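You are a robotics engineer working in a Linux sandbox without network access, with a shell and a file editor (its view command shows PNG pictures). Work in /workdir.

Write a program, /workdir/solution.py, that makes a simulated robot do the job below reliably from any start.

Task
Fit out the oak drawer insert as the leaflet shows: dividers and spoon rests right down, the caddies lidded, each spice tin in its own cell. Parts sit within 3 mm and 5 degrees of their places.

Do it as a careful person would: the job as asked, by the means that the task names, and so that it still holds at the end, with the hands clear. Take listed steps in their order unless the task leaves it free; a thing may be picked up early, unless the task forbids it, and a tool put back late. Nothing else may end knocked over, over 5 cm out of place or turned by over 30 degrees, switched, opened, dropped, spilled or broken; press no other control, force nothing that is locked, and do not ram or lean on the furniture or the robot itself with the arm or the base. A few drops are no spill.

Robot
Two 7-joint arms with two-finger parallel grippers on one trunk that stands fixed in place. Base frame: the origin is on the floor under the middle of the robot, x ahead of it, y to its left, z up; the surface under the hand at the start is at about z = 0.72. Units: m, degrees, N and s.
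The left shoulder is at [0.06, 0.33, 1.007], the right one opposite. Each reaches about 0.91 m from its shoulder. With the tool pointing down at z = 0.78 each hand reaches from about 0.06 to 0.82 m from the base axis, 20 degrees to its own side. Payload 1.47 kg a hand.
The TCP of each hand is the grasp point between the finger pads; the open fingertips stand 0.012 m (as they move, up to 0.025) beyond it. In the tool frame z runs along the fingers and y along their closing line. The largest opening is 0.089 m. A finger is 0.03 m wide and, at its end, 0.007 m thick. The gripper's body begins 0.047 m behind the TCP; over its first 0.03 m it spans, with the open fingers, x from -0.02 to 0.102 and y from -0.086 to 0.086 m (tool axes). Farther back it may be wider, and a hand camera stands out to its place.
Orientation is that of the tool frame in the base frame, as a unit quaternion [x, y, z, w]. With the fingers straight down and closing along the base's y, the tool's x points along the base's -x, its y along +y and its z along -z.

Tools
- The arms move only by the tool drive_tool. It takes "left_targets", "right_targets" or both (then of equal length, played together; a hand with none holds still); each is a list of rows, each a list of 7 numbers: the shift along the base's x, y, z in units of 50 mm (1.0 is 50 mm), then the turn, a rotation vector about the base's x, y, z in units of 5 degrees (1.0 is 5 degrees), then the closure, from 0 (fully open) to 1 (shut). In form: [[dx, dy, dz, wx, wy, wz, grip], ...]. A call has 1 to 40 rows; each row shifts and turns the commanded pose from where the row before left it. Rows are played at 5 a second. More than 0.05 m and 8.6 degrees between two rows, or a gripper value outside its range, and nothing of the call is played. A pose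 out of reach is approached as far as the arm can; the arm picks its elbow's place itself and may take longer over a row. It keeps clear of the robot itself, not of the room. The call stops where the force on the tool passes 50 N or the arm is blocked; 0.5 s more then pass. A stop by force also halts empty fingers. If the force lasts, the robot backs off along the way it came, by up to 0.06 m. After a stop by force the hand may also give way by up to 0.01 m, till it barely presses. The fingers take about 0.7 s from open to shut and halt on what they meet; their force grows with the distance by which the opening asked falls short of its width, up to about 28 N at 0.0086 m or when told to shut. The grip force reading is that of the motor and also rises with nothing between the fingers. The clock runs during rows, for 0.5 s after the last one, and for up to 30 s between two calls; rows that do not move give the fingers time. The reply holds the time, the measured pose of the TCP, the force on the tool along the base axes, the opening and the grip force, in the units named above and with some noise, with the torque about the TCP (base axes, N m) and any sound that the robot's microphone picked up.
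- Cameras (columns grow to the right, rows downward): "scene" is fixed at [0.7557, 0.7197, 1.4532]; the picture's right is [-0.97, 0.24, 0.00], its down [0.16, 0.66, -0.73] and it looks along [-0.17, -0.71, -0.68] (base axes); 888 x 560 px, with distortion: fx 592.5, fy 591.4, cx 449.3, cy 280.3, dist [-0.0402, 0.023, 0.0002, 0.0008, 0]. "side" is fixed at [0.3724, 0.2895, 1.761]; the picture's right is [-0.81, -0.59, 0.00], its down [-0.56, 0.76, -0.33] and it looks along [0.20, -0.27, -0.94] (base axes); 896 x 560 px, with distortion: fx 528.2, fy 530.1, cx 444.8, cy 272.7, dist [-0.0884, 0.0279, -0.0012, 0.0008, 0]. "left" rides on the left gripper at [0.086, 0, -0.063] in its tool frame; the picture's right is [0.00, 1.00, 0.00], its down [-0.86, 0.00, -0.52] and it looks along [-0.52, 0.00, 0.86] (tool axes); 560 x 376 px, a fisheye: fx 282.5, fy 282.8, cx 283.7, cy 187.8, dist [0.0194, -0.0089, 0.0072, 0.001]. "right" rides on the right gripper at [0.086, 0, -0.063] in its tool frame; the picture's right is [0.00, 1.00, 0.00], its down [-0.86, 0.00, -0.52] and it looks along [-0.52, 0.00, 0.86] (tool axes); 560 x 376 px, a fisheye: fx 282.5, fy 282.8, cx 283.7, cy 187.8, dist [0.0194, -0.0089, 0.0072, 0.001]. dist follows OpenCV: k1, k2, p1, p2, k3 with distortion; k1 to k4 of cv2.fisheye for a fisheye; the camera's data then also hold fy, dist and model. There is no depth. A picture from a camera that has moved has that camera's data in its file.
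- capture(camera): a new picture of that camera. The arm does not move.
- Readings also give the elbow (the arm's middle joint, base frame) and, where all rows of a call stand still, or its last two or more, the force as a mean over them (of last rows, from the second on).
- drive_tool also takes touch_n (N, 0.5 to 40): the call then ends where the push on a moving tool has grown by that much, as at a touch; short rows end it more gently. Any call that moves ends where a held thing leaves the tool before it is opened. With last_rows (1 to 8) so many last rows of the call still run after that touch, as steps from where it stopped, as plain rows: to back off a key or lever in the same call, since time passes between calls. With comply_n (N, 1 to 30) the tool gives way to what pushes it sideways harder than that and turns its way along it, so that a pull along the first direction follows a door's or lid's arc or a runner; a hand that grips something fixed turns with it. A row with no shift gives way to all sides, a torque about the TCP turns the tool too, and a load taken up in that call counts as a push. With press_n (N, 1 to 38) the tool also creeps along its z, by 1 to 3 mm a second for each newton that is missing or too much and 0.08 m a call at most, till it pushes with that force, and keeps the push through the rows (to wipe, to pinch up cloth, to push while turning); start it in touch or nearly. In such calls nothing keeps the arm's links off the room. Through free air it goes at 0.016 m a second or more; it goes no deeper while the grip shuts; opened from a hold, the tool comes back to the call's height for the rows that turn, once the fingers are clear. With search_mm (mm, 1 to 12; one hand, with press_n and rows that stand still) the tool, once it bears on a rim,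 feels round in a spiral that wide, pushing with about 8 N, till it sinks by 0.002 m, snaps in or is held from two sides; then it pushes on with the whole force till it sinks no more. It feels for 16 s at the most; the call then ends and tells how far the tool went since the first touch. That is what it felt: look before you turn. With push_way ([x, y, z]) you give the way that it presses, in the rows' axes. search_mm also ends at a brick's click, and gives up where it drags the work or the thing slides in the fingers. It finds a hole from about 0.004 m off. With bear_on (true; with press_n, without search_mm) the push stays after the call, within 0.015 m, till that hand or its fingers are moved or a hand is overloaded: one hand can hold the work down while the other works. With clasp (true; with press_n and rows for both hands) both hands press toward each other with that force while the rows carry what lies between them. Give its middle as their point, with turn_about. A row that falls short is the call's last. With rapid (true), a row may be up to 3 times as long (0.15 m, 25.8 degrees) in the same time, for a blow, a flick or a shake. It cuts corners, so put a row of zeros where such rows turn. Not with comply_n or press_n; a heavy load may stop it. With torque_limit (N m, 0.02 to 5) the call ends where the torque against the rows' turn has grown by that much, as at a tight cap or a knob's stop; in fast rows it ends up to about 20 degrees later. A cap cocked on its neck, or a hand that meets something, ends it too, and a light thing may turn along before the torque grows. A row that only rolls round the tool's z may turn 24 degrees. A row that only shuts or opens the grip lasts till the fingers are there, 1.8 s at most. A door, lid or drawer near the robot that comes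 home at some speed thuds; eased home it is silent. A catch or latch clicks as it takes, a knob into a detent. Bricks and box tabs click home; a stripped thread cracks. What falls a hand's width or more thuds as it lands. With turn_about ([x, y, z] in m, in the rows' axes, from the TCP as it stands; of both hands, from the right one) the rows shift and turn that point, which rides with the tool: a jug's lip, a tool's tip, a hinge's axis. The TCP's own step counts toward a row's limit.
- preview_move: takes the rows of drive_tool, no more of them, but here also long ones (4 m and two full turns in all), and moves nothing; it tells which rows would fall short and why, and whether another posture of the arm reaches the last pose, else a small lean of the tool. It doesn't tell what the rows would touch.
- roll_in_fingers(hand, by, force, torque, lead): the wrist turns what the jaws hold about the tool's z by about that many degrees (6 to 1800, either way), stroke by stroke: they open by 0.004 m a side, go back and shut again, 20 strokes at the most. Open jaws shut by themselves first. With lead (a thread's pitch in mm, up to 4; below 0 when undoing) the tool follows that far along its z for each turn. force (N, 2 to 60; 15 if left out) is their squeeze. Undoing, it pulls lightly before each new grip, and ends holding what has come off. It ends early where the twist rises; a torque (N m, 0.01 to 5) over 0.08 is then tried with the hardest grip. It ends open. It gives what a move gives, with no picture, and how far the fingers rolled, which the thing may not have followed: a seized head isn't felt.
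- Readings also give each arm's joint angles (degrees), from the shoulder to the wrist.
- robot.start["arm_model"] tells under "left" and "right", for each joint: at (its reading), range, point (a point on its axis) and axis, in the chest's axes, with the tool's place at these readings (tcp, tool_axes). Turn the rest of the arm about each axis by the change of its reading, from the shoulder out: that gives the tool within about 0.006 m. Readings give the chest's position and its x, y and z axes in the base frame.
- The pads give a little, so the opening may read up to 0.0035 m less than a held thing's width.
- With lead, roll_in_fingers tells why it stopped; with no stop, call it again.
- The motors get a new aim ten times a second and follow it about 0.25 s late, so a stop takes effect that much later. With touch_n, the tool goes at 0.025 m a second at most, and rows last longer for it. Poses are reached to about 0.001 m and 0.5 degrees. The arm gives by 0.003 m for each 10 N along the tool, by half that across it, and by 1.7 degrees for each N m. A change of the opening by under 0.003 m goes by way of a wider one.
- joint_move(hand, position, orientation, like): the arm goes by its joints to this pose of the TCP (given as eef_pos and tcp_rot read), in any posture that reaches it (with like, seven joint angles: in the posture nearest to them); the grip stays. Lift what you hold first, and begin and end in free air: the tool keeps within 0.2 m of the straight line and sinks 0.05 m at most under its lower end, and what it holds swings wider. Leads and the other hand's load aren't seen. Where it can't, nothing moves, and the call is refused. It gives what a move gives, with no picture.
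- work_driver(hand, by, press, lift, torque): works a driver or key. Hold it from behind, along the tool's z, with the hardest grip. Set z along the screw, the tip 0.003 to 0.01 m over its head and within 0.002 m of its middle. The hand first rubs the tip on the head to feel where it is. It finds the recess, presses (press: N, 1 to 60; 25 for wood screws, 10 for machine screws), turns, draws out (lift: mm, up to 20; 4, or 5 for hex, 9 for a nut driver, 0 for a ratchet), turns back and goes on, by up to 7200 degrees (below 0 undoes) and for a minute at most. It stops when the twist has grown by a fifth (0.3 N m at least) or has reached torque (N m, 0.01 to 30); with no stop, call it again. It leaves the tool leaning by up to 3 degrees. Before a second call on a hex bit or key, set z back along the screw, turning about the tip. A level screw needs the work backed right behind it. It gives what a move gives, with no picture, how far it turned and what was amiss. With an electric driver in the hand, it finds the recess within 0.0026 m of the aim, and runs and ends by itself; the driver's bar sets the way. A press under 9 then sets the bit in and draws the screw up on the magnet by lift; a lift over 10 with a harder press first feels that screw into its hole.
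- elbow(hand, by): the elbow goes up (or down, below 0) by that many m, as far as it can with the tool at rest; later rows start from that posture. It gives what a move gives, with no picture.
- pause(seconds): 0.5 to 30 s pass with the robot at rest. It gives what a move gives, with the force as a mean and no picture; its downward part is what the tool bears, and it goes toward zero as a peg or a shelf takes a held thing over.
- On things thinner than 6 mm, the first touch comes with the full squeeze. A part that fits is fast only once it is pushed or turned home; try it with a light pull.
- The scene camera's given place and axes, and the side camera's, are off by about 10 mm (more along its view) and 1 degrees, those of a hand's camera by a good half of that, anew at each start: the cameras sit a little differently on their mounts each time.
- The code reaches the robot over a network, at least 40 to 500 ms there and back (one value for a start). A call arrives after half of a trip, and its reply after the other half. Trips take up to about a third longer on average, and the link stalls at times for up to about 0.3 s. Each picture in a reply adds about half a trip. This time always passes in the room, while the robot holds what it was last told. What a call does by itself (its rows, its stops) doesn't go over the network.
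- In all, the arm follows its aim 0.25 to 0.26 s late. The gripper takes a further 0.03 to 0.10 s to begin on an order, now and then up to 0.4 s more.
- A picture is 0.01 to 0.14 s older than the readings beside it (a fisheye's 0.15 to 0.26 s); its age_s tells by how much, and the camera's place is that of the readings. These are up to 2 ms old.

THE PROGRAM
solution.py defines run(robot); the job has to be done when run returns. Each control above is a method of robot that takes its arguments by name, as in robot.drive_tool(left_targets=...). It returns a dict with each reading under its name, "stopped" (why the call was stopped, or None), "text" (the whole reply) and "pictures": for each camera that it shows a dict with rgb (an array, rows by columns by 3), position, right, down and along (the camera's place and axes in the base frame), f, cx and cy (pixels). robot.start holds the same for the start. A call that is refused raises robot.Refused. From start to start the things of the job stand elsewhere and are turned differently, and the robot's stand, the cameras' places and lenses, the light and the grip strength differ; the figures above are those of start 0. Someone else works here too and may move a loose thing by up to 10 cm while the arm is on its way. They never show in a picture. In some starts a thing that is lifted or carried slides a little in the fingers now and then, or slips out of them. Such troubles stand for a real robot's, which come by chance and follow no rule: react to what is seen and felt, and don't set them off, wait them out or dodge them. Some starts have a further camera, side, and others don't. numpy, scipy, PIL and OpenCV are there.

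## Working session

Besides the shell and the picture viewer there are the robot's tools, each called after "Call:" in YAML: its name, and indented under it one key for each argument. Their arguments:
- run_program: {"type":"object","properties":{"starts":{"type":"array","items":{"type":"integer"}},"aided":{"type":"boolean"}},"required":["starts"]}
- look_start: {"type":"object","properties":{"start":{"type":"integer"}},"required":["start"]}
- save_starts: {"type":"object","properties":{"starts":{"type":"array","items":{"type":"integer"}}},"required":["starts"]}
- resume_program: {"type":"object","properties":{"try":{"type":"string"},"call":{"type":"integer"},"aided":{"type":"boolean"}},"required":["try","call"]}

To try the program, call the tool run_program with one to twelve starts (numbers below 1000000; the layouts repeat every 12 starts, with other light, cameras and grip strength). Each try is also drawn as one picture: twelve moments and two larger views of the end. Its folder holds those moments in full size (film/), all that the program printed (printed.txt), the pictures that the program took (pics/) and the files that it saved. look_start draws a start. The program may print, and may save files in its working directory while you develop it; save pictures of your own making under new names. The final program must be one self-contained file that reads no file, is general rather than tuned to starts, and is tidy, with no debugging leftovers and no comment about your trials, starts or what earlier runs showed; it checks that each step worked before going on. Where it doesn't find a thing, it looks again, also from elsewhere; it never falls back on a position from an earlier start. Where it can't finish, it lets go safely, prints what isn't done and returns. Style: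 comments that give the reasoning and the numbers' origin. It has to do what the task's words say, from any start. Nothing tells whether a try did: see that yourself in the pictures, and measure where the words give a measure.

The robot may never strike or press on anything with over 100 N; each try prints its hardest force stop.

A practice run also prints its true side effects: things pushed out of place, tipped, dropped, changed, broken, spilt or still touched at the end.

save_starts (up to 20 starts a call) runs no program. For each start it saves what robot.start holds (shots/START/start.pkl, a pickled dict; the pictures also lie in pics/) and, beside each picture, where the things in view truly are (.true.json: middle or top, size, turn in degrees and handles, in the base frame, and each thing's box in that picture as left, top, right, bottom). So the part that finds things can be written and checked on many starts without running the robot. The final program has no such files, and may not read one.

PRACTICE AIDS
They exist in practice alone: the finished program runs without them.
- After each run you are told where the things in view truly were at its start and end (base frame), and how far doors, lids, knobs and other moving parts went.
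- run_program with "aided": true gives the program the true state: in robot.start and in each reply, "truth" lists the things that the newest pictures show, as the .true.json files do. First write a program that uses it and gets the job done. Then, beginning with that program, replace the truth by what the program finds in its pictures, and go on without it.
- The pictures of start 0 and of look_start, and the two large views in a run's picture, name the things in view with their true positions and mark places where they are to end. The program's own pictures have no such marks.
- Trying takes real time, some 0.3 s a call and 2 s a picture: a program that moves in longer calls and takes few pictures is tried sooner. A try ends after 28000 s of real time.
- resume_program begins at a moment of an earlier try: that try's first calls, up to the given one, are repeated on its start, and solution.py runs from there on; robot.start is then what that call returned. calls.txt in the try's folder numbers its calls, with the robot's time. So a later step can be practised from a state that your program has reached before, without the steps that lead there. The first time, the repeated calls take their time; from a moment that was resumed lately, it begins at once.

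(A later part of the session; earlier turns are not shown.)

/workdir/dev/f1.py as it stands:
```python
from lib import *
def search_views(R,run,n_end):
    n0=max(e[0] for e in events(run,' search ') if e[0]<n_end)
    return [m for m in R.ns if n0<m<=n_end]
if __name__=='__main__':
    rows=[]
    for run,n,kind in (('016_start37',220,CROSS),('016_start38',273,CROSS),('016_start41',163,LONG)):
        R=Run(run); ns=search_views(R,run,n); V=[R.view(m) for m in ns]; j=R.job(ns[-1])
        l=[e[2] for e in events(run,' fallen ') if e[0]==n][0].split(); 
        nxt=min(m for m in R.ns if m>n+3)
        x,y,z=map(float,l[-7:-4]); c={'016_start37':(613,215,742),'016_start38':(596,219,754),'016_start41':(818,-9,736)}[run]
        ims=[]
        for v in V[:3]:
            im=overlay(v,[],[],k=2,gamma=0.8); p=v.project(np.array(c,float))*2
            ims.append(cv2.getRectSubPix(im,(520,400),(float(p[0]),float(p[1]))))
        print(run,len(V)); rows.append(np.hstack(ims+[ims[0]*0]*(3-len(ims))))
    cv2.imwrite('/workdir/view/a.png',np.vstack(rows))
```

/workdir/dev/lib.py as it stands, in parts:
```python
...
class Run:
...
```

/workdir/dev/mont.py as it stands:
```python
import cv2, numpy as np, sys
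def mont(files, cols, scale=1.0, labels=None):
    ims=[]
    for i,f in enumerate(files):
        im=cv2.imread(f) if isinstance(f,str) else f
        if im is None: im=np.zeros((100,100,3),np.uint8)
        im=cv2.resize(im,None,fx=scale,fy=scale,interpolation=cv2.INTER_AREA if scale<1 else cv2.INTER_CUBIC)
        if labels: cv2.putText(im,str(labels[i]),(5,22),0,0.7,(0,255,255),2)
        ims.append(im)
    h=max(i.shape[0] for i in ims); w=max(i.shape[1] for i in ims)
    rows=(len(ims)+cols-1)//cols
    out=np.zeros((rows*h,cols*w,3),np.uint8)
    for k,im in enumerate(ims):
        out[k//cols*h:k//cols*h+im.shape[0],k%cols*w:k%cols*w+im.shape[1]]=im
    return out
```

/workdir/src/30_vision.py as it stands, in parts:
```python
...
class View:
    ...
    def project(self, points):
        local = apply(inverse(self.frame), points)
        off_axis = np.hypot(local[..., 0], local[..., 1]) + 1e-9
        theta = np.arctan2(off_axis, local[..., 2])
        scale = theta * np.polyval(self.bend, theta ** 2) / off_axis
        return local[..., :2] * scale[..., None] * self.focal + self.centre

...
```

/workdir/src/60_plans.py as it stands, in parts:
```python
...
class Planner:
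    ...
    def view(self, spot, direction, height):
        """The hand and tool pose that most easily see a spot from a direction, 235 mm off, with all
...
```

```bash
cd /workdir; cat src/30_vision.py
```

```text
# ================================================================ seeing

def ramp(value, zero, one):
    return np.clip((value - zero) / (one - zero), 0, 1)


def likeness(rgb):
    """How much each white-balanced colour looks like each stuff, from 0 to 1 (last axis).

    Hue hardly changes with the light: red 4, walnut 19, oak 31, yellow 43, green 121 degrees.
    Oak and yellow both drift up a few degrees with brightness, and so does their border.
    """
    hsv = cv2.cvtColor(rgb.reshape(1, -1, 3), cv2.COLOR_RGB2HSV).reshape(rgb.shape)
    hue, saturation, value = (hsv[..., 0] + 60) % 360 - 60, hsv[..., 1], hsv[..., 2]
    tinted = ramp(saturation, 0.14, 0.3)
    murky = ramp(value, 22, 10)                 # too dark to have a hue
    brown = tinted * ramp(hue, -15, -3)
    pale = ramp(hue, 22.5, 26)
    golden = ramp(hue - 0.025 * value, 32, 35)
    red = brown * ramp(hue, 13, 9) * ramp(value, 50, 75)
    grey = np.maximum(1 - tinted, murky)
    return np.stack([grey, brown * pale * (1 - golden),
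                     np.maximum((brown * (1 - pale) - red) * ramp(value, 160, 125), murky), red,
                     ramp(saturation, 0.1, 0.22) * ramp(hue, 70, 95) * ramp(hue, 180, 155),
                     tinted * ramp(hue - 0.025 * value, 28, 33) * ramp(hue, 65, 55) * ramp(value, 45, 70),
                     np.maximum(grey * ramp(value, 135, 95), ramp(value, 50, 35)), np.maximum(grey, 0.6), grey], -1)


def grain(rgb):
    """The change from pixel to pixel that is no edge: some 2 grey levels of noise, and 3 percent of shading."""
    return 2.5 + 0.03 * np.linalg.norm(rgb, axis=-1)


def gradient_products(rgb):
    """The products of a picture's slopes along its columns and rows, summed over the colours."""
    dx, dy = (cv2.Sobel(rgb, cv2.CV_32F, *order, scale=1 / 8) for order in ((1, 0), (0, 1)))
    return (dx * dx).sum(2), (dy * dy).sum(2), (dx * dy).sum(2)


def camera_pose(picture):
    axes = np.array([picture[key] for key in ("right", "down", "along")]).T
    return pose(1000 * np.array(picture["position"]), Rotation.from_matrix(axes).as_matrix())


class View:
    """One picture of a hand's fisheye camera. Its mount is the hand's, which calibrate() refines."""

    def __init__(self, picture, hand):
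        self.given, self.hand = camera_pose(picture), hand
        self.focal = np.array([picture["f"], picture["fy"]])
        self.centre = np.array([picture["cx"], picture["cy"]])
        self.bend = [*np.array(picture["dist"])[::-1], 1]
        self.fingers = Thing(Shape(finger_solids(hand.opening, margin=1.5)), hand.at)
        rgb = cv2.GaussianBlur(np.asarray(picture["rgb"], np.float32), (0, 0), 0.6)
        # The table top and the fingers are grey: they give the white balance.
        some = rgb[::4, ::4].reshape(-1, 3)
        greys = some[(np.ptp(some, axis=1) < 0.22 * some.max(1)) & (np.abs(some.max(1) - 105) < 65)]
        if len(greys) > 300:
            hand.white = np.median(greys / greys.mean(1, keepdims=True), 0)
        self.rgb = rgb / np.float32(hand.white)
        self.to_known = np.full(rgb.shape[:2], 99, np.float32)

    def knowing(self, scene):
        """The same view, with each pixel's distance from the edges that known things account for.
        Their creases and outlines are where the depth, taken at every other pixel, has a kink."""
        size, view = self.rgb.shape[1::-1], copy.copy(self)
        pixels = np.dstack(np.meshgrid(*(np.arange(0.5, n, 2) for n in size)))
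        depth = np.minimum(cast(scene, self.frame[:3, 3], self.rays(pixels).reshape(-1, 3))[0], 999).reshape(pixels.shape[:2])
        smooth = cv2.resize(np.uint8(np.abs(cv2.Laplacian(depth, -1)) < depth / 300), size, interpolation=cv2.INTER_NEAREST)
        view.to_known = cv2.distanceTransform(smooth, cv2.DIST_L2, 3)
        return view

    def novelty(self, pixels):
        """0 on an edge of a known thing, and 1 from two pixels off."""
        return ramp(cv2.remap(self.to_known, np.float32(pixels), None, cv2.INTER_LINEAR), 0, 2)

    def outlines(self, stuff):
        """For each pixel, how clearly an unexplained edge of some stuff passes within a pixel of it.
        Only the crest of a sharp step counts, which leaves out shading and soft shadows."""
        xx, yy, xy = gradient_products(self.rgb)
        steepness, normal = np.sqrt(xx + yy), 0.5 * np.arctan2(2 * xy, xx - yy)
        pixels = np.dstack(np.meshgrid(*map(np.arange, normal.shape[::-1])))
        beside = [cv2.remap(steepness, np.float32(pixels + s * np.dstack([np.cos(normal), np.sin(normal)])), None, cv2.INTER_LINEAR)
                  for s in (-1, 1, -2.5, 2.5)]
        crest = (steepness - np.minimum(*beside[2:])) * (steepness >= np.maximum(*beside[:2])) * ramp(self.to_known, 0.5, 2.5)
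        near_stuff = cv2.dilate(cv2.blur(likeness(self.rgb)[..., stuff], (3, 3)), np.ones((7, 7)))
        return cv2.dilate(np.float32(ramp(crest / grain(self.rgb), 0.3, 1.2) * near_stuff), np.ones((3, 3)))

    @property
    def frame(self):
        return self.given @ self.hand.mount_error

    def project(self, points):
        local = apply(inverse(self.frame), points)
        off_axis = np.hypot(local[..., 0], local[..., 1]) + 1e-9
        theta = np.arctan2(off_axis, local[..., 2])
        scale = theta * np.polyval(self.bend, theta ** 2) / off_axis
        return local[..., :2] * scale[..., None] * self.focal + self.centre

    def rays(self, pixels):
        flat = (pixels - self.centre) / self.focal
        theta = bent = np.linalg.norm(flat, axis=-1, keepdims=True)
        for _ in range(4):
            theta = bent / np.polyval(self.bend, theta ** 2)
        return np.concatenate([unit(flat) * np.sin(theta), np.cos(theta)], -1) @ self.frame[:3, :3].T

    def covers(self, pixels):
        """Inside the picture and inside the lens's image circle, which cuts off the corners."""
        return (((pixels > 5) & (pixels < np.array(self.rgb.shape[1::-1]) - 6)).all(-1)
                & (np.linalg.norm((pixels - self.centre) / self.focal, axis=-1) < 1.08))

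    def colours(self, pixels):
        return cv2.remap(self.rgb, np.float32(pixels), None, cv2.INTER_LINEAR, borderMode=cv2.BORDER_REPLICATE)


class Edges:
    """Where a thing's edges should show in a view, and where the picture has such edges near by.

    offsets and quality hold, for each visible edge point, the picture's steps along the edge's
    normal (pixels) and how well the colours on their two sides agree with the model.
    """

    def __init__(self, view, thing, scene, reach):
        self.view = view
        self.predict(thing, [thing, view.fingers] + [t for t in scene if t is not thing and t.at is not None])
        if len(self.points):
            self.weight *= 0.2 + 0.8 * view.novelty(self.pixels[None])[0]
            self.measure(int(np.clip(max(reach, 1.3) * np.median(np.linalg.norm(self.gain, axis=1)), 3, 60)))

    def predict(self, thing, scene):
        view, shape, rotation = self.view, thing.shape, thing.at[:3, :3]
        eye = view.frame[:3, 3]
        points = apply(thing.at, shape.points)
        facing = np.einsum("nfk,nk->nf", shape.normals @ rotation.T, unit(eye - points))
        # A face seen at under 3 degrees blurs its two edges into one.
        sharp = (facing > 0).any(1) & ~((facing > 0) & (facing < 0.05)).any(1)
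        shown = np.where(shape.smooth, facing.prod(1) < 0, sharp) & view.covers(view.project(points))
        if not thing.held:              # its foot is lost in its own shadow
            shown &= points[:, 2] > points[:, 2].min() + 0.5
        points, tangents, own = points[shown], shape.tangents[shown] @ rotation.T, shape.edge_stuff[shown]
        pixels = view.project(points)
        motion = (view.project(points[:, None] + 0.01 * np.eye(3)) - pixels[:, None]) / 0.01
        along = np.einsum("nk,nkp->np", tangents, motion)
        across = unit(along[:, ::-1] * [1, -1])
        probes = pixels + np.array([-1.5, 0, 1.5])[:, None, None] * across
        depth, stuff = (a.reshape(3, -1) for a in cast(scene, eye, view.rays(probes.reshape(-1, 2))))
        behind = np.linalg.norm(points - eye, axis=1) - depth
        hidden = (behind[::2] > 6).any(0) & ~shape.smooth[shown] | (behind[1] > np.where(shape.smooth[shown], 4, 0.7))
        keep = (~hidden & (stuff[::2] == own).any(0)
                & (np.linalg.norm(along, axis=1) > 0.2 * np.linalg.norm(motion, axis=(1, 2))))
        self.points, self.pixels, self.across, self.own = points[keep], pixels[keep], across[keep], own[keep]
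        self.sides = stuff[::2, keep]
        self.gain = np.einsum("nkp,np->nk", motion[keep], self.across)     # pixels per mm
        scale = np.linalg.norm(self.gain, axis=1)
        # Bevels and the calibration leave 0.5 mm of doubt, which close up is more than a pixel.
        self.slack = np.hypot(0.8, 0.5 * scale)
        # Edges within one stuff show by shading alone, and far ones run together: both count for less.
        self.weight = (shape.weights[shown][keep] * np.where(self.sides[0] != self.sides[1], 1.0, 0.4)
                       * np.minimum(scale / 1.2, 1) ** 2)

    def measure(self, reach):
        steps = np.arange(-reach - 2, reach + 2.1, 0.5)
        line = self.pixels[:, None] + steps[:, None] * self.across[:, None]
        along = self.across[:, None, ::-1] * [1, -1]
        rgb = sum(self.view.colours(line + s * along) for s in (-1, 0, 1)) / 3
        change = np.linalg.norm(rgb[:, 2:] - rgb[:, :-2], axis=2)
        before, peak, after = change[:, 2:-4], change[:, 3:-3], change[:, 4:-2]
        self.offsets = steps[4:-4] + 0.25 * (before - after) / np.minimum(before + after - 2 * peak, -1e-6)
        self.quality = ramp(peak / grain(rgb[:, 4:-4]), 0.5, 2.0) * ((peak >= before) & (peak > after))
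        looks, rows = likeness(rgb), np.arange(len(rgb))
        for stuff, part in zip(self.sides, (slice(None, -8), slice(8, None))):
            # Something that isn't modelled may lie behind the thing: only its own colour is a must.
            doubt = np.where(stuff == self.own, 0.0, 0.35)[:, None]
            self.quality *= doubt + (1 - doubt) * looks[rows, part, stuff]
        self.offsets[self.quality == 0] = 1e3

    def motion(self, pivot):
        """Pixels along each normal for a shift (mm) and a turn about the pivot (degrees)."""
        return np.hstack([self.gain, np.radians(np.cross(self.points - pivot, self.gain))])

    def match(self, expected, blur):
        """For each point the best step near where it is expected, and how good that is."""
        merit = self.quality * np.exp(-0.5 * ((self.offsets - expected[:, None]) / (blur * self.slack[:, None])) ** 2)
        best = np.arange(len(merit)), merit.argmax(1)
        return self.offsets[best], merit[best]


def edges_of(thing, views, scene, reach):
    return [e for e in (Edges(view, thing, scene, reach) for view in views) if len(e.points) >= 8]


def align(edges, motions, doubt, offset, blurs):
    """The step that brings model edges onto picture edges: least squares, with outliers weighted
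    down ever more tightly. doubt (one sigma) holds offset + step near zero where nothing shows."""
    step, prior = np.zeros(len(doubt)), np.diag(np.asarray(doubt, float) ** -2)
    for blur in blurs:
        matrix, vector = prior.copy(), -prior @ offset
        for e, motion in zip(edges, motions):
            found, merit = e.match(motion @ step, blur)
            weighted = motion.T * (merit * e.weight / max(blur, 1) / e.slack ** 2)
            matrix += weighted @ motion
            vector += weighted @ found
        step = np.linalg.solve(matrix, vector)
    return step


def coarse_step(edges, motions, limits):
    """The best step on a grid within +-limits, for the up to three freedoms with a limit."""
    steps = 14 if np.count_nonzero(limits) > 1 else 60
    grid = np.array(list(itertools.product(*(np.linspace(-m, m, steps + 1) if m else [0] for m in limits))), np.float32)
    score = np.zeros(len(grid))
    for e, motion in zip(edges, motions):
        rows = np.arange(0, len(motion), 1 + len(motion) * len(edges) // 700)
        slack = max(1.0, np.median(np.abs(motion) @ limits) / steps)       # half a grid cell, in pixels
        quality = ndimage.gaussian_filter1d(
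            ndimage.maximum_filter1d(e.quality[rows], int(2 * slack) + 1), slack) * e.weight[rows, None]
        column = np.rint(2 * grid @ np.float32(motion[rows].T) + quality.shape[1] // 2).astype(int)
        score += np.pad(quality, ((0, 0), (1, 1)))[np.arange(len(rows)), np.clip(column + 1, 0, quality.shape[1] + 1)].sum(1)
    return grid[score.argmax()].astype(float)


def support(thing, views, scene):
    """The share of the thing's visible edges that the pictures bear out, and how many there are."""
    edges = edges_of(thing, views, scene, 0)
    total = sum(e.weight.sum() for e in edges)
    return sum(e.match(np.zeros(len(e.points)), 1.3)[1] @ e.weight for e in edges) / (total + 5), total


def fit(thing, views, scene, doubt, search=None, axes=np.eye(3)):
    """Move a thing's pose onto its edges in the views, and return its support there.

    doubt and search give shifts and turns along the columns of axes: how uncertain the present
    pose is, and how far to try on a grid as well. Parallel edges make for false fits, so one from
    the grid has to be clearly better than the one near by.
    """
    basis, start, results = np.kron(np.eye(2), axes), thing.at, []

    def look(reach):
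        edges = edges_of(thing, views, scene, reach)
        return edges, [e.motion(thing.middle) @ basis for e in edges]

    for wide in (False, True) if search else (False,):
        thing.at, moved = start, np.zeros(6)
        if wide:
            levers = np.cross((thing.corners - thing.middle)[:, None], (axes * np.radians(search[3:])).T)
            reach = np.linalg.norm(search[:3]) + np.linalg.norm(levers, axis=2).max()
            thing.at = nudged(thing.at, basis @ coarse_step(*look(reach), np.array(search)), thing.middle)
        for reach, blurs in ((3, (3, 2, 1.5, 1)), (0, (1.5, 1, 0.8, 0.8))):
            step = align(*look(reach), doubt, moved, blurs)
            thing.at, moved = nudged(thing.at, basis @ step, thing.middle), moved + step
        results.append((support(thing, views, scene)[0], thing.at))
    score, thing.at = results[-1] if results[-1][0] > results[0][0] + 0.08 else results[0]
    return score


def calibrate(insert, views, scene, hands):
    """Fit the insert's pose, height included, together with each camera's error on its mount
    (some 5 mm and 0.6 degrees). Views with the hand turned and tilted tell the two apart."""
    doubt = [10, 10, 10, 0.001, 0.001, 10] + [5, 5, 10, 0.6, 0.6, 0.6] * len(hands)
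    moved = np.zeros(len(doubt))
    for reach, blurs in ((12, (8, 8, 6, 6, 4, 4)), (6, (4, 3, 3, 2, 2)), (3, (2, 1.5, 1, 1)), (0, (1, 0.8, 0.8))):
        edges, motions = edges_of(insert, views, scene, reach), []
        for e in edges:
            frame = e.view.frame
            own = -e.motion(frame[:3, 3]) @ np.kron(np.eye(2), frame[:3, :3])
            motions.append(np.hstack([e.motion(insert.middle)] + [own * (e.view.hand is h) for h in hands]))
        step = align(edges, motions, doubt, moved, blurs)
        moved += step
        insert.at = nudged(insert.at, step[:6], insert.middle)
        for hand, change in zip(hands, step[6:].reshape(-1, 6)):
            hand.mount_error = hand.mount_error @ pose(change[:3], turn(*change[3:]))
    return support(insert, views, scene)[0]


PITCH, LAYER, BEARINGS = 2.5, 5.0, 12   # plan views: mm to a pixel, mm between them, edge directions


def plan_edges(views, outlines, grid, height, scene):
    """Edges of one stuff on a level plane, as a mean over views: those that truly lie at that
    height fall on one another, all others are smeared by parallax. Each is a vector at twice its
    normal's bearing, of length 1 where it is clear, so that crossing edges and grain cancel out."""
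    points = np.dstack([grid, np.full(grid.shape[:2], height)])
    total, count = np.zeros(grid.shape, np.float32), np.full(grid.shape[:2], 0.5, np.float32)
    for view, outline in zip(views, outlines):
        sight = points[::3, ::3] - view.frame[:3, 3]
        clear = (-unit(sight)[..., 2] > 0.55) & view.covers(view.project(points[::3, ::3]))
        depth, _ = cast([view.fingers] + scene, view.frame[:3, 3], unit(sight[clear]))
        clear[clear] = depth > np.linalg.norm(sight[clear], axis=1) + 3
        if not clear.any():
            continue
        window = ndimage.find_objects(clear.astype(int))[0]
        patch = tuple(slice(3 * s.start, 3 * s.stop) for s in window)
        pixels = np.float32(view.project(points[patch]))
        clear = np.kron(clear[window], np.ones((3, 3), np.float32))[:len(pixels), :pixels.shape[1]]
        xx, yy, xy = gradient_products(view.colours(pixels))
        strength = clear * cv2.remap(outline, pixels, None, cv2.INTER_LINEAR)
        total[patch] += np.dstack([xx - yy, 2 * xy]) * (strength / (xx + yy + 1))[..., None]
        count[patch] += clear * view.novelty(pixels)
    return cv2.GaussianBlur(total / count[..., None], (0, 0), 0.7)


def edges_from_above(kind, lie):
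    """A pose with the part turned by lie, centred, and its lowest point at 0; and up to 70 points of
    the edges in its main stuff that show from above and run about level, with their bearings."""
    shape = kind.shape
    at = pose([*-(lie @ shape.middle)[:2], -(shape.points @ lie[2]).min()], lie)
    points, tangents, rising = apply(at, shape.points), shape.tangents @ lie.T, shape.normals @ lie[2]
    sky = 1e5 * UP
    depth, _ = cast([Thing(shape, at)], sky, unit(points - sky))
    shown = (np.where(shape.smooth, rising.prod(1) < 1e-9, rising.max(1) > 0.1) & (shape.edge_stuff == kind.stuff)
             & (np.abs(tangents[:, 2]) < 0.75) & (depth > np.linalg.norm(points - sky, axis=1) - 5))
    some = np.random.default_rng(0).permutation(np.flatnonzero(shown))[:70]
    return at, points[some], bearing(tangents[some])


def proposals(kind, lies, level, rises, views, area, scene):
    """Likely poses of a part, best first. Each lie is tried at every yaw, at every place in the
    area, and on a level as well as up to rises layers above it."""
    models = [model for model in (edges_from_above(kind, lie) for lie in lies) if len(model[1]) >= 10]
    radius = max(np.linalg.norm(points[:, :2], axis=1).max() for _, points, _ in models)
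    margin = int(radius / PITCH) + 2
    columns, rows = (np.diff(area, axis=0)[0] / PITCH).astype(int)
    grid = area[0] + PITCH * np.stack(np.meshgrid(*(np.arange(-margin, n + margin) for n in (columns, rows))), -1)
    layers = {int(k) + rise for _, points, _ in models for k in np.rint(points[:, 2] / LAYER) for rise in range(rises + 1)}
    evidence = np.zeros((BEARINGS, max(layers) + 1, *grid.shape[:2]), np.int16)
    doubled, outlines = 2 * np.pi * np.arange(BEARINGS) / BEARINGS, [view.outlines(kind.stuff) for view in views]
    for k in layers:
        seen = plan_edges(views, outlines, grid, level + LAYER * k, scene)
        evidence[:, k] = -200 * np.einsum("rcv,vb->brc", seen, [np.cos(doubled), np.sin(doubled)])
    found = []
    for at, points, bearings in models:
        # A step of the yaw moves the far end by 6 mm.
        for yaw in spread(0, kind.period if abs(at[2, 2]) > 0.999 else 360, min(10, 340 / radius)):
            cells = np.rint(points @ turn(0, 0, yaw).T / (PITCH, PITCH, LAYER)).astype(int) + (margin, margin, 0)
            score = np.zeros((rises + 1, rows, columns), np.int16)
            for (x, y, z), b in zip(cells, np.rint((bearings + yaw) * BEARINGS / 180).astype(int) % BEARINGS):
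                score += evidence[b, z:z + rises + 1, y:y + rows, x:x + columns]
            for _ in range(3):
                z, y, x = np.unravel_index(score.argmax(), score.shape)
                place = (*(area[0] + PITCH * np.array([x, y])), level + LAYER * z)
                found.append((score[z, y, x] / (len(cells) + 10), pose(place, turn(0, 0, yaw)) @ at))
                score[:, max(0, y - 6):y + 7, max(0, x - 6):x + 7] = -9999
    log("proposals", kind.name, len(found) // 3)  #D
    return [at for _, at in sorted(found, key=lambda proposal: -proposal[0])]
```

```bash
cd /workdir; ./lg 018 59 'step 7' 170 'step 9'; grep truth runs/018_start59/log.txt | grep -i 'caddy\|lid' | cut -c1-150 | head -60; ls runs/018_start59 runs/018_start59/film | head -40
```

```text
c659 ==== step 7 caddy
c659 accept caddy [220.27 8.98] [219.8 7.1 -12. ]
c659 plan caddy 10.6 58 {'right': ([ 0. -0. 0.] [ 0. -0. 69.])}
c665 confirm caddy 0.86 [-0.39 -0.02 -0.27 -0 0 -0.33]
c674 confirm insert 0.82 [-0.51 0.02 -0.35 0 -0 -0.01]
c674 hand fit 0.61 0.3 [-0. 0. -0.3 -0. -0. -0. ]
c680 lowered True 0.3 [0.7 0.31 0.05 -0.11 -0.35 -0.16] [[-0.7 0.  1.3]]
c685 measure caddy 0.7 [0.66 0.73 0 -0 0 -0.33]
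c685 accept caddy [0.99 0.33] [-0.6 0.8 -0. ]
c685 ==== step 8 caddy
c685 accept caddy [256.47 7.65] [246.5 -70. -11.7]
c685 plan caddy 11.8 58 {'right': ([92. -8. -0.] [ 0. 2. 71.])}
c689 confirm caddy 0.91 [0.27 -1.06 -0.45 0 0 0]
c695 DROP caddy 0.53
c697 MISHAP dropped on purpose
c700 search caddy [ 651. -254. 833.]
c715 confirm insert 0.86 [0.26 0.36 0.21 -0 -0 -0.02]
c715 hunt 10 caddy 0.72 705.3 -245.9 777.3 yaw 84.3 tilt 180
c715 fallen caddy 0.72 705.3 -245.9 777.3 yaw 84.3 tilt 180
c715 confirm lid 0.69 [0.98 -0.48 -0.04 0 -0 -0.16]
c715 confirm paprika tin 0.67 [0.03 -0.15 -0.27 -0 0 -0.26]
c715 ==== step 8 caddy
c715 accept caddy [109.19 179.97] [105.6 24.8 45.4]
c715 plan caddy 21.4 58 {'right': ([-96. 30. -3.] [-7. 0. 5.])}
c720 confirm caddy 0.57 [0.18 1.03 0.25 -0 -0 -0.26]
c729 take over left [ 60. -61. 35.] 58 [-7. 0. 65.]
c747 ==== step 8 caddy
c747 accept caddy [326.56 0. ] [-189.5 -265.7 -11.9]
c747 plan caddy 10.8 58 {'right': ([99. 0. 0.] [-0. 0. 69.])}
c755 confirm caddy 0.75 [-1.16 -0.02 -0.5 0 0 -0.06]
c764 confirm insert 0.88 [-0.12 -0.02 -0.07 0 -0 0.07]
c764 hand fit 0.62 1.2 [ 0.4 -0. 0.7 0. 0.8 0. ]
c773 lowered True 0.27 [0.76 0.42 0.14 -0.17 -0.09 -0.03] [[-0.4 1.1 0.4]]
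c778 measure caddy 0.65 [-0.38 0.89 0 -0 -0 -0.12]
c778 accept caddy [0.97 0.12] [-0.9 -0.2 0. ]
c778 ==== inspect 5
c796 confirm insert 0.8 [-0.01 -0.05 -0.2 0.01 -0 -0.03]
c796 measure caddy 0.51 [0.28 1.91 -0.06 1.12 -0.27 -0.34]
c796 accept caddy [2.24 1.24] [-2.8 0.3 -0.1]
c796 measure caddy 0.61 [0.45 0.12 0.54 0.08 -0.46 0.1]
c796 accept caddy [1.31 0.52] [-0.7 1.2 0.5]
c796 ==== step 9 lid
  14.6 c8 cpu0   truth walnut caddy (0.696, -0.294, 0.749) -90.0 0
  14.6 c8 cpu0   truth caddy lid (0.787, -0.28, 0.733) -87.0 0
  14.6 c8 cpu0   truth walnut caddy (0.635, -0.401, 0.749) -88.0 0
  14.6 c8 cpu0   truth caddy lid (0.75, -0.399, 0.733) -91.0 0
1268.7 c674 cpu191   truth walnut caddy (0.656, -0.077, 0.824) -81.0 1
1289.3 c685 cpu191   truth walnut caddy (0.654, -0.077, 0.761) -81.0 0
1323.8 c703 cpu192   truth caddy lid (0.788, -0.28, 0.733) -87.0 0
1323.8 c703 cpu192   truth walnut caddy (0.706, -0.247, 0.749) -5.0 90
1444.5 c755 cpu203   truth walnut caddy (0.371, 0.0, 0.749) 9.0 90
1460.2 c764 cpu203   truth walnut caddy (0.664, -0.145, 0.834) 9.0 90
1484.2 c778 cpu204   truth walnut caddy (0.665, -0.144, 0.761) 9.0 90
1545.7 c814 cpu206   truth caddy lid (0.655, -0.078, 0.823) -81.0 1
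1557.7 c822 cpu206   truth walnut caddy (0.655, -0.077, 0.761) -81.0 0
1557.7 c822 cpu206   truth caddy lid (0.655, -0.076, 0.797) -81.0 0
1584.6 c839 cpu207   truth caddy lid (0.729, -0.446, 0.733) -97.0 0
1629.6 c864 cpu210   truth caddy lid (0.666, -0.143, 0.839) -81.0 0
1641.7 c872 cpu211   truth caddy lid (0.665, -0.142, 0.823) -82.0 0
1653.4 c881 cpu211   truth caddy lid (0.665, -0.143, 0.821) -81.0 0
1662.8 c888 cpu211   truth caddy lid (0.665, -0.143, 0.822) -81.0 0
1699.3 c907 cpu212   truth caddy lid (0.337, 0.001, 0.733) -7.0 0
1719.0 c918 cpu212   truth caddy lid (0.663, -0.142, 0.836) 9.0 1
1731.5 c927 cpu213   truth caddy lid (0.664, -0.142, 0.82) 9.0 1
1747.7 c941 cpu213   truth caddy lid (0.662, -0.142, 0.822) 9.0 0
1760.3 c951 cpu213   truth caddy lid (0.663, -0.142, 0.82) 9.0 0
1796.3 c971 cpu214   truth caddy lid (0.371, 0.0, 0.733) -7.0 0
1812.8 c979 cpu214   truth caddy lid (0.665, -0.142, 0.838) 9.0 0
1834.0 c994 cpu215   truth caddy lid (0.664, -0.142, 0.821) 9.0 0
1843.7 c1001 cpu215   truth caddy lid (0.664, -0.143, 0.822) 9.0 1
1880.7 c1022 cpu216   truth walnut caddy (0.666, -0.144, 0.761) 9.0 90
1880.7 c1022 cpu216   truth caddy lid (0.372, 0.001, 0.733) -7.0 0
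1899.2 c1032 cpu216   truth caddy lid (0.666, -0.144, 0.838) 9.0 0
1911.7 c1041 cpu216   truth caddy lid (0.665, -0.144, 0.82) 9.0 0
1923.9 c1051 cpu216   truth caddy lid (0.665, -0.141, 0.821) 9.0 0
1990.1 c1090 cpu218   truth caddy lid (0.665, -0.14, 0.828) 9.0 0
2001.8 c1099 cpu218   truth caddy lid (0.663, -0.143, 0.82) 9.0 0
2012.2 c1107 cpu218   truth caddy lid (0.662, -0.142, 0.82) 9.0 1
2021.5 c1114 cpu218   truth caddy lid (0.662, -0.142, 0.821) 8.0 0
2054.6 c1131 cpu219   truth caddy lid (0.371, 0.0, 0.733) -8.0 0
2073.8 c1142 cpu219   truth caddy lid (0.664, -0.144, 0.835) 8.0 1
2088.0 c1153 cpu219   truth caddy lid (0.662, -0.142, 0.818) 8.0 1
2098.2 c1161 cpu220   truth caddy lid (0.662, -0.142, 0.82) 8.0 0
2109.6 c1170 cpu220   truth caddy lid (0.663, -0.144, 0.82) 8.0 0
2142.4 c1186 cpu221   truth caddy lid (0.373, 0.0, 0.733) -8.0 0
2160.4 c1196 cpu221   truth caddy lid (0.663, -0.143, 0.838) 8.0 1
2180.1 c1210 cpu221   truth caddy lid (0.662, -0.142, 0.821) 9.0 1
2189.7 c1217 cpu221   truth caddy lid (0.662, -0.143, 0.82) 9.0 1
2223.3 c1235 cpu222   truth caddy lid (0.373, 0.001, 0.733) -7.0 0
2240.0 c1243 cpu222   truth caddy lid (0.663, -0.145, 0.838) 9.0 0
2259.9 c1257 cpu223   truth caddy lid (0.662, -0.143, 0.82) 8.0 0
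2271.1 c1266 cpu223   truth caddy lid (0.663, -0.143, 0.821) 9.0 0
2300.2 c1282 cpu223   truth caddy lid (0.368, -0.013, 0.733) -34.0 0
2363.7 c1315 cpu230   truth caddy lid (0.663, -0.143, 0.839) 9.0 0
2374.5 c1322 cpu230   truth caddy lid (0.664, -0.141, 0.821) 9.0 0
2383.1 c1328 cpu230   truth caddy lid (0.664, -0.142, 0.822) 9.0 0
2391.8 c1334 cpu230   truth caddy lid (0.663, -0.142, 0.822) 9.0 1
2425.9 c1352 cpu231   truth caddy lid (0.372, 0.0, 0.733) -35.0 0
2442.3 c1360 cpu231   truth caddy lid (0.665, -0.144, 0.837) 9.0 0
2466.2 c1378 cpu232   truth caddy lid (0.663, -0.142, 0.821) 9.0 0
2480.7 c1390 cpu232   truth caddy lid (0.663, -0.142, 0.82) 8.0 0
2522.0 c1416 cpu233   truth caddy lid (0.371, 0.001, 0.733) -35.0 0
runs/018_start59:
calls.txt
film
film.png
log.txt
pics
pics.pkl
printed.txt
solution.py

runs/018_start59/film:
00_0s.png
01_47s.png
02_96s.png
03_241s.png
04_383s.png
05_597s.png
06_826s.png
07_1030s.png
08_1272s.png
09_1735s.png
10_2135s.png
11_2549s.png
```

```bash
cd /workdir; cat dev/lib.py; cat dev/f2.py; cat dev/f3.py; cat keeppics; ls dev/keep | tail -30; du -sh dev/keep
```

```text
import sys,glob,pickle,json,time,os
sys.path.insert(0,'/workdir/dev')
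from mont import mont
for _f in sorted(glob.glob('/workdir/src/[1-8]*.py')): exec(compile(open(_f).read(),_f,'exec'))
def loadpic(f):
    p=json.load(open(f[:-4]+'.json')); p['rgb']=cv2.imread(f)[:,:,::-1].copy(); return p
KD={'oak drawer insert':INSERT,'long divider':LONG,'cross divider':CROSS,'spoon rest':REST,'walnut caddy':CADDY,'caddy lid':LID,**{k+' tin':v for k,v in TINS.items()}}
SH={k:v.shape for k,v in KD.items()}; KN={v.name:v for v in KD.values()}
VERB=[0]
def log(*a):
    if VERB[0]: print(*a)
def log_reply(r): pass
def delta(A, B): return np.r_[A[:3, 3] - B[:3, 3], turn_vector(A[:3, :3] @ B[:3, :3].T)].round(2).tolist()
def truth(n):
    T={}
    for f in glob.glob(f'/workdir/shots/{n%12}/pics/*.true.json'):
        for t in json.load(open(f))['things']: T[(t['name'],tuple(t['centre']))]=t
    return [Thing(SH[t['name']],pose([t['centre'][0]*1e3,t['centre'][1]*1e3,t['foot_top_z'][0]*1e3],turn(0,0,t['yaw'])),t['name']) for t in T.values()]
def survey_files(n): return [x for x in sorted(glob.glob(f'/workdir/runs/007_start{n}/pics/*.png')) if '000_' not in x]
MOUNT=pose([86.4,0,-63.6],Rotation.from_matrix(np.array([[0,1,0],[-.8563,0,-.5165],[-.5165,0,.8563]]).T).as_matrix())
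class FakeHand:
    def __init__(s,n): s.name=n; s.opening=88.9; s.mount_error=np.eye(4); s.white=np.ones(3)
def mkview(f,h,opening=88.9):
    p=loadpic(f); h.opening=opening
    h.at=pose(np.array(p['position'])*1e3,Rotation.from_matrix(np.array([p['right'],p['down'],p['along']]).T).as_matrix())@inverse(MOUNT)
    return View(p,h)
def survey(n):
    H={k:FakeHand(k) for k in ('left','right')}
    return H,[mkview(f,H['right' if 'right' in f else 'left']) for f in survey_files(n)]
def yaw(T): return np.degrees(np.arctan2(T[1,0],T[0,0]))
def show(T): return f"{T[0,3]:.2f} {T[1,3]:.2f} {T[2,3]:.2f} yaw {yaw(T):.2f} tilt {angle(T[:3,2],UP):.1f}"
def overlay(v,things,scene,k=2,gamma=0.7,crop=None):
    im=cv2.resize((np.clip(v.rgb/255,0,1)**gamma*255).astype(np.uint8)[:,:,::-1],None,fx=k,fy=k,interpolation=cv2.INTER_CUBIC); pts=[]
    for t in things:
        for e in edges_of(t,[v],scene,0):
            o,m=e.match(np.zeros(len(e.points)),1.3); pts.append(e.pixels)
            for p,mm in zip(e.pixels,m):
                cv2.circle(im,tuple(np.rint(((p+0.5)*k-0.5)*16).astype(int)),14,(0,255,0) if mm>0.5 else (0,255,255) if mm>0.2 else (255,0,255),-1,cv2.LINE_AA,4)
    if crop and pts:
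        c=(np.concatenate(pts).min(0)+np.concatenate(pts).max(0))/2*k
        im=cv2.getRectSubPix(im,(crop,crop),(float(int(c[0])),float(int(c[1]))))
    return im
def calibrated(n):
    H,V=survey(n); T,M=pickle.load(open(f'/workdir/dev/cal{n}.pkl','rb'))
    for h,m in zip(H.values(),M): h.mount_error=m
    return H,V,Thing(INSERT.shape,T,'insert')
np.set_printoptions(suppress=True,linewidth=200,legacy='1.25')
from collections import defaultdict
def edge_stats(acc,thing,views,scene,fold=(1,1,0),blur=2.0):
    """pool residuals by model edge"""
    sh=thing.shape
    for e in edges_of(thing,views,scene,2):
        o,m=e.match(np.zeros(len(e.points)),blur); loc=apply(inverse(thing.at),e.points); g=e.gain@thing.at[:3,:3]
        from scipy.spatial import cKDTree
        idx=cKDTree(sh.points).query(loc)[1]
        for i,oo,mm,gg in zip(idx,o,m,g):
            if mm<0.3: continue
            p=sh.points[i]; t=sh.tangents[i]; n=sh.normals[i]
            if sh.smooth[i]: key=('sil',round(np.hypot(*p[:2]),1)); row=[gg@unit(n.sum(0)),0]
            elif abs(np.abs(t).max()-1)>1e-9: key=('rim',round(np.hypot(*p[:2]),1),round(p[2],1)); row=[gg@n[0],gg@n[1]]
            else:
                ax=np.abs(t).argmax(); oth=[k for k in range(3) if k!=ax]; sg=np.where(np.array(fold)*(p<0),-1,1)
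                key=('xyz'[ax],)+tuple(round(p[k]*sg[k],1) for k in oth); row=[gg[k]*sg[k] for k in oth]
            acc[key].append((*row,oo))
def edge_report(acc,minn=60):
    for key in sorted(acc,key=str):
        a=np.array(acc[key])
        if len(a)<minn: continue
        w=np.ones(len(a))
        for _ in range(5):
            A=a[:,:2]*w[:,None]; x=np.linalg.solve(A.T@a[:,:2]+np.eye(2)*5,A.T@a[:,2]); r=a[:,2]-a[:,:2]@x; w=1/(1+(r/0.5)**2)
        print(key,len(a),'shift',x.round(2),'mad %.2f'%np.median(np.abs(r)))

class FakeRobot:
    class Refused(Exception): pass
    def __init__(s,n=0): s.start=pickle.load(open(f'/workdir/shots/{n}/start.pkl','rb'))
def truejob(n):
    j=Job(FakeRobot(n)); b=j.bench
    for t in truth(n):
        p=[p for p in [b.insert]+b.parts if p.at is None and p.shape is t.shape][0]; p.at=t.at
    b.note_layout()
    return j
def pics(run):
    out={}
    with open(f'/workdir/runs/{run}/pics.pkl','rb') as f:
        while True:
            try: p=pickle.load(f); out[p['n']]=p
            except EOFError: return out
class Run:
    def __init__(s,run):
        s.run=run; s.P=pics(run); s.H={k:FakeHand(k) for k in ('left','right')}
        s.files=[x for x in sorted(glob.glob(f'/workdir/dev/keep/{run}/pics/*.png'),key=lambda x:int(os.path.basename(x).split('_')[0])) if '/000_' not in x]
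        s.ns=list(s.P)
        for p in s.P.values(): s.H[p['hand']].mount_error=p['mount']
    def view(s,n):
        p=s.P[n]; h=s.H[p['hand']]; h.at=p['at']; h.opening=p['opening']
        v=View(loadpic(s.files[s.ns.index(n)]),h); v.tool=p['at']; return v
    def scene(s,n): return [Thing(KN[name].shape,at,name) for name,at in s.P[n]['scene']]
    def job(s,n):
        j=Job(FakeRobot(0)); b=j.bench; b.table=s.P[n]['table']
        for name,at in s.P[n]['scene']:
            q=[q for q in [b.insert]+b.parts if q.at is None and q.name==name][0]; q.at=at
        b.racks=[Thing(Shape(sol),at,'rack') for at,sol in s.P[n].get('racks',[])]; b.spots=s.P[n].get('spots',[])
        return j
import re
def events(run,pat):
    out=[];kind=None
    for l in open(f'/workdir/runs/{run}/log.txt'):
        m=re.search(r'==== step \d+ (.*)',l)
        if m: kind=m.group(1).strip()
        if pat in l: out.append((int(l.split()[1][1:]),kind,l.strip()))
    return out
def held(R,n,kind):
    v=R.view(n); sc=R.scene(n)
    part=min([t for t in sc if t.name==kind],key=lambda t:np.linalg.norm(t.middle-v.tool[:3,3]))
    return v,sc,part
from f1 import *
import ast
NAME={v:k for k,v in KD.items()}
def cases(runs):
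    """searches for fallen parts in aided runs, with the true centre"""
    for run in runs:
        R=Run(run); txt=open(f'/workdir/runs/{run}/log.txt').read().split('\n'); seen=[]
        for n,_,l in events(run,' search '):
            name=re.search(r'search (.*?) \[',l).group(1); spot=np.array(re.search(r'\[(.*)\]',l).group(1).split(),float); kind=KN[name]
            nxt=min([e[0] for e in events(run,' fallen ') if e[0]>n],default=None)
            if nxt is None: continue
            ns=[m for m in R.ns if n<m<=nxt]; j=R.job(ns[-1]); known=[p.middle for p in j.bench.parts if p.kind is kind and p.at is not None]
            T=[t for m in ns for t in R.P[m]['truth'] or [] if t['name']==NAME[kind] and all(np.linalg.norm(np.array(t['centre'])*1e3-k)>8 for k in known)]
            if not T: continue
            t=T[-1]; key=(tuple(t['centre']),tuple(spot))
            if sum(np.allclose(k[0],key[0],atol=0.003) for k in seen)>=2: continue
            seen.append(key)
            for p in j.bench.parts:
                if p.at is not None and j.bench.insert.beside(p.middle[None])[0]<0: p.place=0; p.seat=inverse(j.bench.insert.at)@p.at
            part=[p for p in j.bench.parts if p.kind is kind and p.at is None][0]
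            prev=max(m for m in R.ns if m<n)
            yield dict(run=run,n=n,R=R,ns=ns,j=j,part=part,spot=spot,centre=np.array(t['centre'])*1e3,yaw=t['yaw'],tilt=t['tilt'])
def true_pose(c,V):
    part,b=c['part'],c['j'].bench; best=(0,None)
    for roll in {c['tilt'],-c['tilt']}:
        for dy in (0,180):
            Rm=turn(0,0,c['yaw']+dy)@turn(roll,0,0); t=Thing(part.shape,pose(c['centre']-Rm@part.shape.middle,Rm))
            s=fit(t,V,b.scene(),(1,1,1,3,3,3)); best=max(best,(s,t.at),key=lambda x:x[0])
    return best
if __name__=='__main__':
    for c in cases(sys.argv[1:]):
        if c['part'].kind not in (LONG,CROSS): continue
        V=[c['R'].view(m) for m in c['ns']]; s,at=true_pose(c,V); b=c['j'].bench
        print(c['run'],c['n'],c['part'].name,c['spot'],c['centre'],c['tilt'],len(V),'true score %.2f gap %.1f'%(s,b.gap(c['part'].shape,at,c['part'])),(apply(at,c['part'].shape.middle)-c['centre']).round(1),[int(support(Thing(c['part'].shape,at),[v],b.scene())[1]) for v in V])
from f2 import *
import lib
k=int(sys.argv[1]); 
for i,c in enumerate(cases(sys.argv[2:])):
    if i%2!=k: continue
    V=[c['R'].view(m) for m in c['ns']]; b=c['j'].bench; part=c['part']; t0=time.time()
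    s,at=true_pose(c,[v.knowing(b.scene()) for v in V])
    L=[]; VERB[0]=0; lib.log=lambda *a: L.append(a)
    b.find_fallen(part,V,np.array([c['spot'][:2]-130,c['spot'][:2]+130]))
    f=[a for a in L if a[0] in('hunt',)]
    err=None if part.at is None else (np.linalg.norm(part.middle-c['centre']).round(1),round(angle(part.at[:3,2],UP)-c['tilt']))
    print(c['run'][-2:],c['n'],part.name[:5],c['centre'],c['tilt'],'true %.2f'%s,'hunts',[a[3] for a in f],'err',err,'BAD' if not err or err[0]>3 or abs(err[1])>8 else '','%.0fs'%(time.time()-t0),flush=True)
#!/bin/bash
# keep the pictures of tries, which are pruned from runs/ later
for r in /workdir/runs/$1*; do mkdir -p /workdir/dev/keep/$(basename $r); cp -rl $r/pics /workdir/dev/keep/$(basename $r)/ 2>/dev/null || cp -r $r/pics /workdir/dev/keep/$(basename $r)/; done
016_start37
016_start38
016_start39
016_start40
016_start41
016_start42
017_start43
017_start44
017_start45
017_start46
017_start47
017_start48
017_start49
017_start50
017_start51
017_start52
017_start53
017_start54
018_start55
018_start56
018_start57
018_start58
018_start59
018_start60
018_start61
018_start62
018_start63
018_start64
018_start65
018_start66
1.5G	dev/keep
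```

```bash
cd /workdir/dev; cat f1.py | head -30; cat mont.py; cat > c1.py <<'E'
from f2 import *
R=Run('018_start59')
ns=[m for m in R.ns if 700<m<=720]+[755,764,778]; print(ns)
ims=[]
for n in ns:
    v=R.view(n); c=np.array([706,-247,749.]) if n<730 else {755:(371,0,749),764:(664,-145,834),778:(665,-144,761)}[n]
    px=v.project(np.array([c],float))[0]
    im=(np.clip(v.rgb/255,0,1)**0.6*255).astype(np.uint8)[:,:,::-1]
    ims.append(cv2.resize(cv2.getRectSubPix(im,(160,160),(float(px[0]),float(px[1]))),None,fx=2,fy=2,interpolation=cv2.INTER_CUBIC))
while len(ims)%5: ims.append(ims[0]*0)
cv2.imwrite('/workdir/view/a.png',np.vstack([np.hstack(ims[i:i+5]) for i in range(0,len(ims),5)]))
E
python3 c1.py; grep candidate ../runs/018_start59/log.txt | grep c715 | cut -c1-120
```

```text
from lib import *
def search_views(R,run,n_end):
    n0=max(e[0] for e in events(run,' search ') if e[0]<n_end)
    return [m for m in R.ns if n0<m<=n_end]
if __name__=='__main__':
    rows=[]
    for run,n,kind in (('016_start37',220,CROSS),('016_start38',273,CROSS),('016_start41',163,LONG)):
        R=Run(run); ns=search_views(R,run,n); V=[R.view(m) for m in ns]; j=R.job(ns[-1])
        l=[e[2] for e in events(run,' fallen ') if e[0]==n][0].split(); 
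        nxt=min(m for m in R.ns if m>n+3)
        x,y,z=map(float,l[-7:-4]); c={'016_start37':(613,215,742),'016_start38':(596,219,754),'016_start41':(818,-9,736)}[run]
        ims=[]
        for v in V[:3]:
            im=overlay(v,[],[],k=2,gamma=0.8); p=v.project(np.array(c,float))*2
            ims.append(cv2.getRectSubPix(im,(520,400),(float(p[0]),float(p[1]))))
        print(run,len(V)); rows.append(np.hstack(ims+[ims[0]*0]*(3-len(ims))))
    cv2.imwrite('/workdir/view/a.png',np.vstack(rows))
import cv2, numpy as np, sys
def mont(files, cols, scale=1.0, labels=None):
    ims=[]
    for i,f in enumerate(files):
        im=cv2.imread(f) if isinstance(f,str) else f
        if im is None: im=np.zeros((100,100,3),np.uint8)
        im=cv2.resize(im,None,fx=scale,fy=scale,interpolation=cv2.INTER_AREA if scale<1 else cv2.INTER_CUBIC)
        if labels: cv2.putText(im,str(labels[i]),(5,22),0,0.7,(0,255,255),2)
        ims.append(im)
    h=max(i.shape[0] for i in ims); w=max(i.shape[1] for i in ims)
    rows=(len(ims)+cols-1)//cols
    out=np.zeros((rows*h,cols*w,3),np.uint8)
    for k,im in enumerate(ims):
        out[k//cols*h:k//cols*h+im.shape[0],k%cols*w:k%cols*w+im.shape[1]]=im
    return out
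[703, 706, 709, 712, 715, 720, 755, 764, 778]
1340.9 c715 cpu193 candidate caddy 0.01 654.0 -254.9 805.8 yaw 6.0 tilt 4.8 8.0
1340.9 c715 cpu195 candidate caddy 0.72 705.3 -245.9 777.3 yaw 84.3 tilt 180.0 0
1340.9 c715 cpu195 candidate caddy 0.71 702.4 -274.8 748.3 yaw -176.2 tilt 90.0 0
1340.9 c715 cpu195 candidate caddy 0.71 676.5 -243.0 748.3 yaw 151.9 tilt 90.0 0
1340.9 c715 cpu195 candidate caddy 0.65 734.2 -248.8 748.3 yaw 132.8 tilt 90.0 0
1340.9 c715 cpu195 candidate caddy 0.65 708.2 -217.1 748.3 yaw 142.9 tilt 90.0 0
1340.9 c715 cpu195 candidate caddy 0.62 705.3 -245.9 719.3 yaw 84.3 tilt 0.0 0
1340.9 c715 cpu195 candidate caddy 0.28 712.7 -275.8 748.2 yaw -1.9 tilt 90.0 0
1340.9 c715 cpu195 candidate caddy 0.24 674.9 -257.4 748.6 yaw -172.1 tilt 90.0 0
1340.9 c715 cpu196 candidate caddy 0.71 676.5 -243.0 748.3 yaw 150.0 tilt 90.0 0
1340.9 c715 cpu196 candidate caddy 0.71 702.4 -274.8 748.3 yaw -5.8 tilt 90.0 0
1340.9 c715 cpu196 candidate caddy 0.65 734.2 -248.8 748.3 yaw -32.2 tilt 90.0 0
1340.9 c715 cpu196 candidate caddy 0.65 708.2 -217.1 748.3 yaw 174.3 tilt 90.0 0
1340.9 c715 cpu196 candidate caddy 0.62 705.3 -245.9 719.3 yaw 84.3 tilt 0.0 0
```

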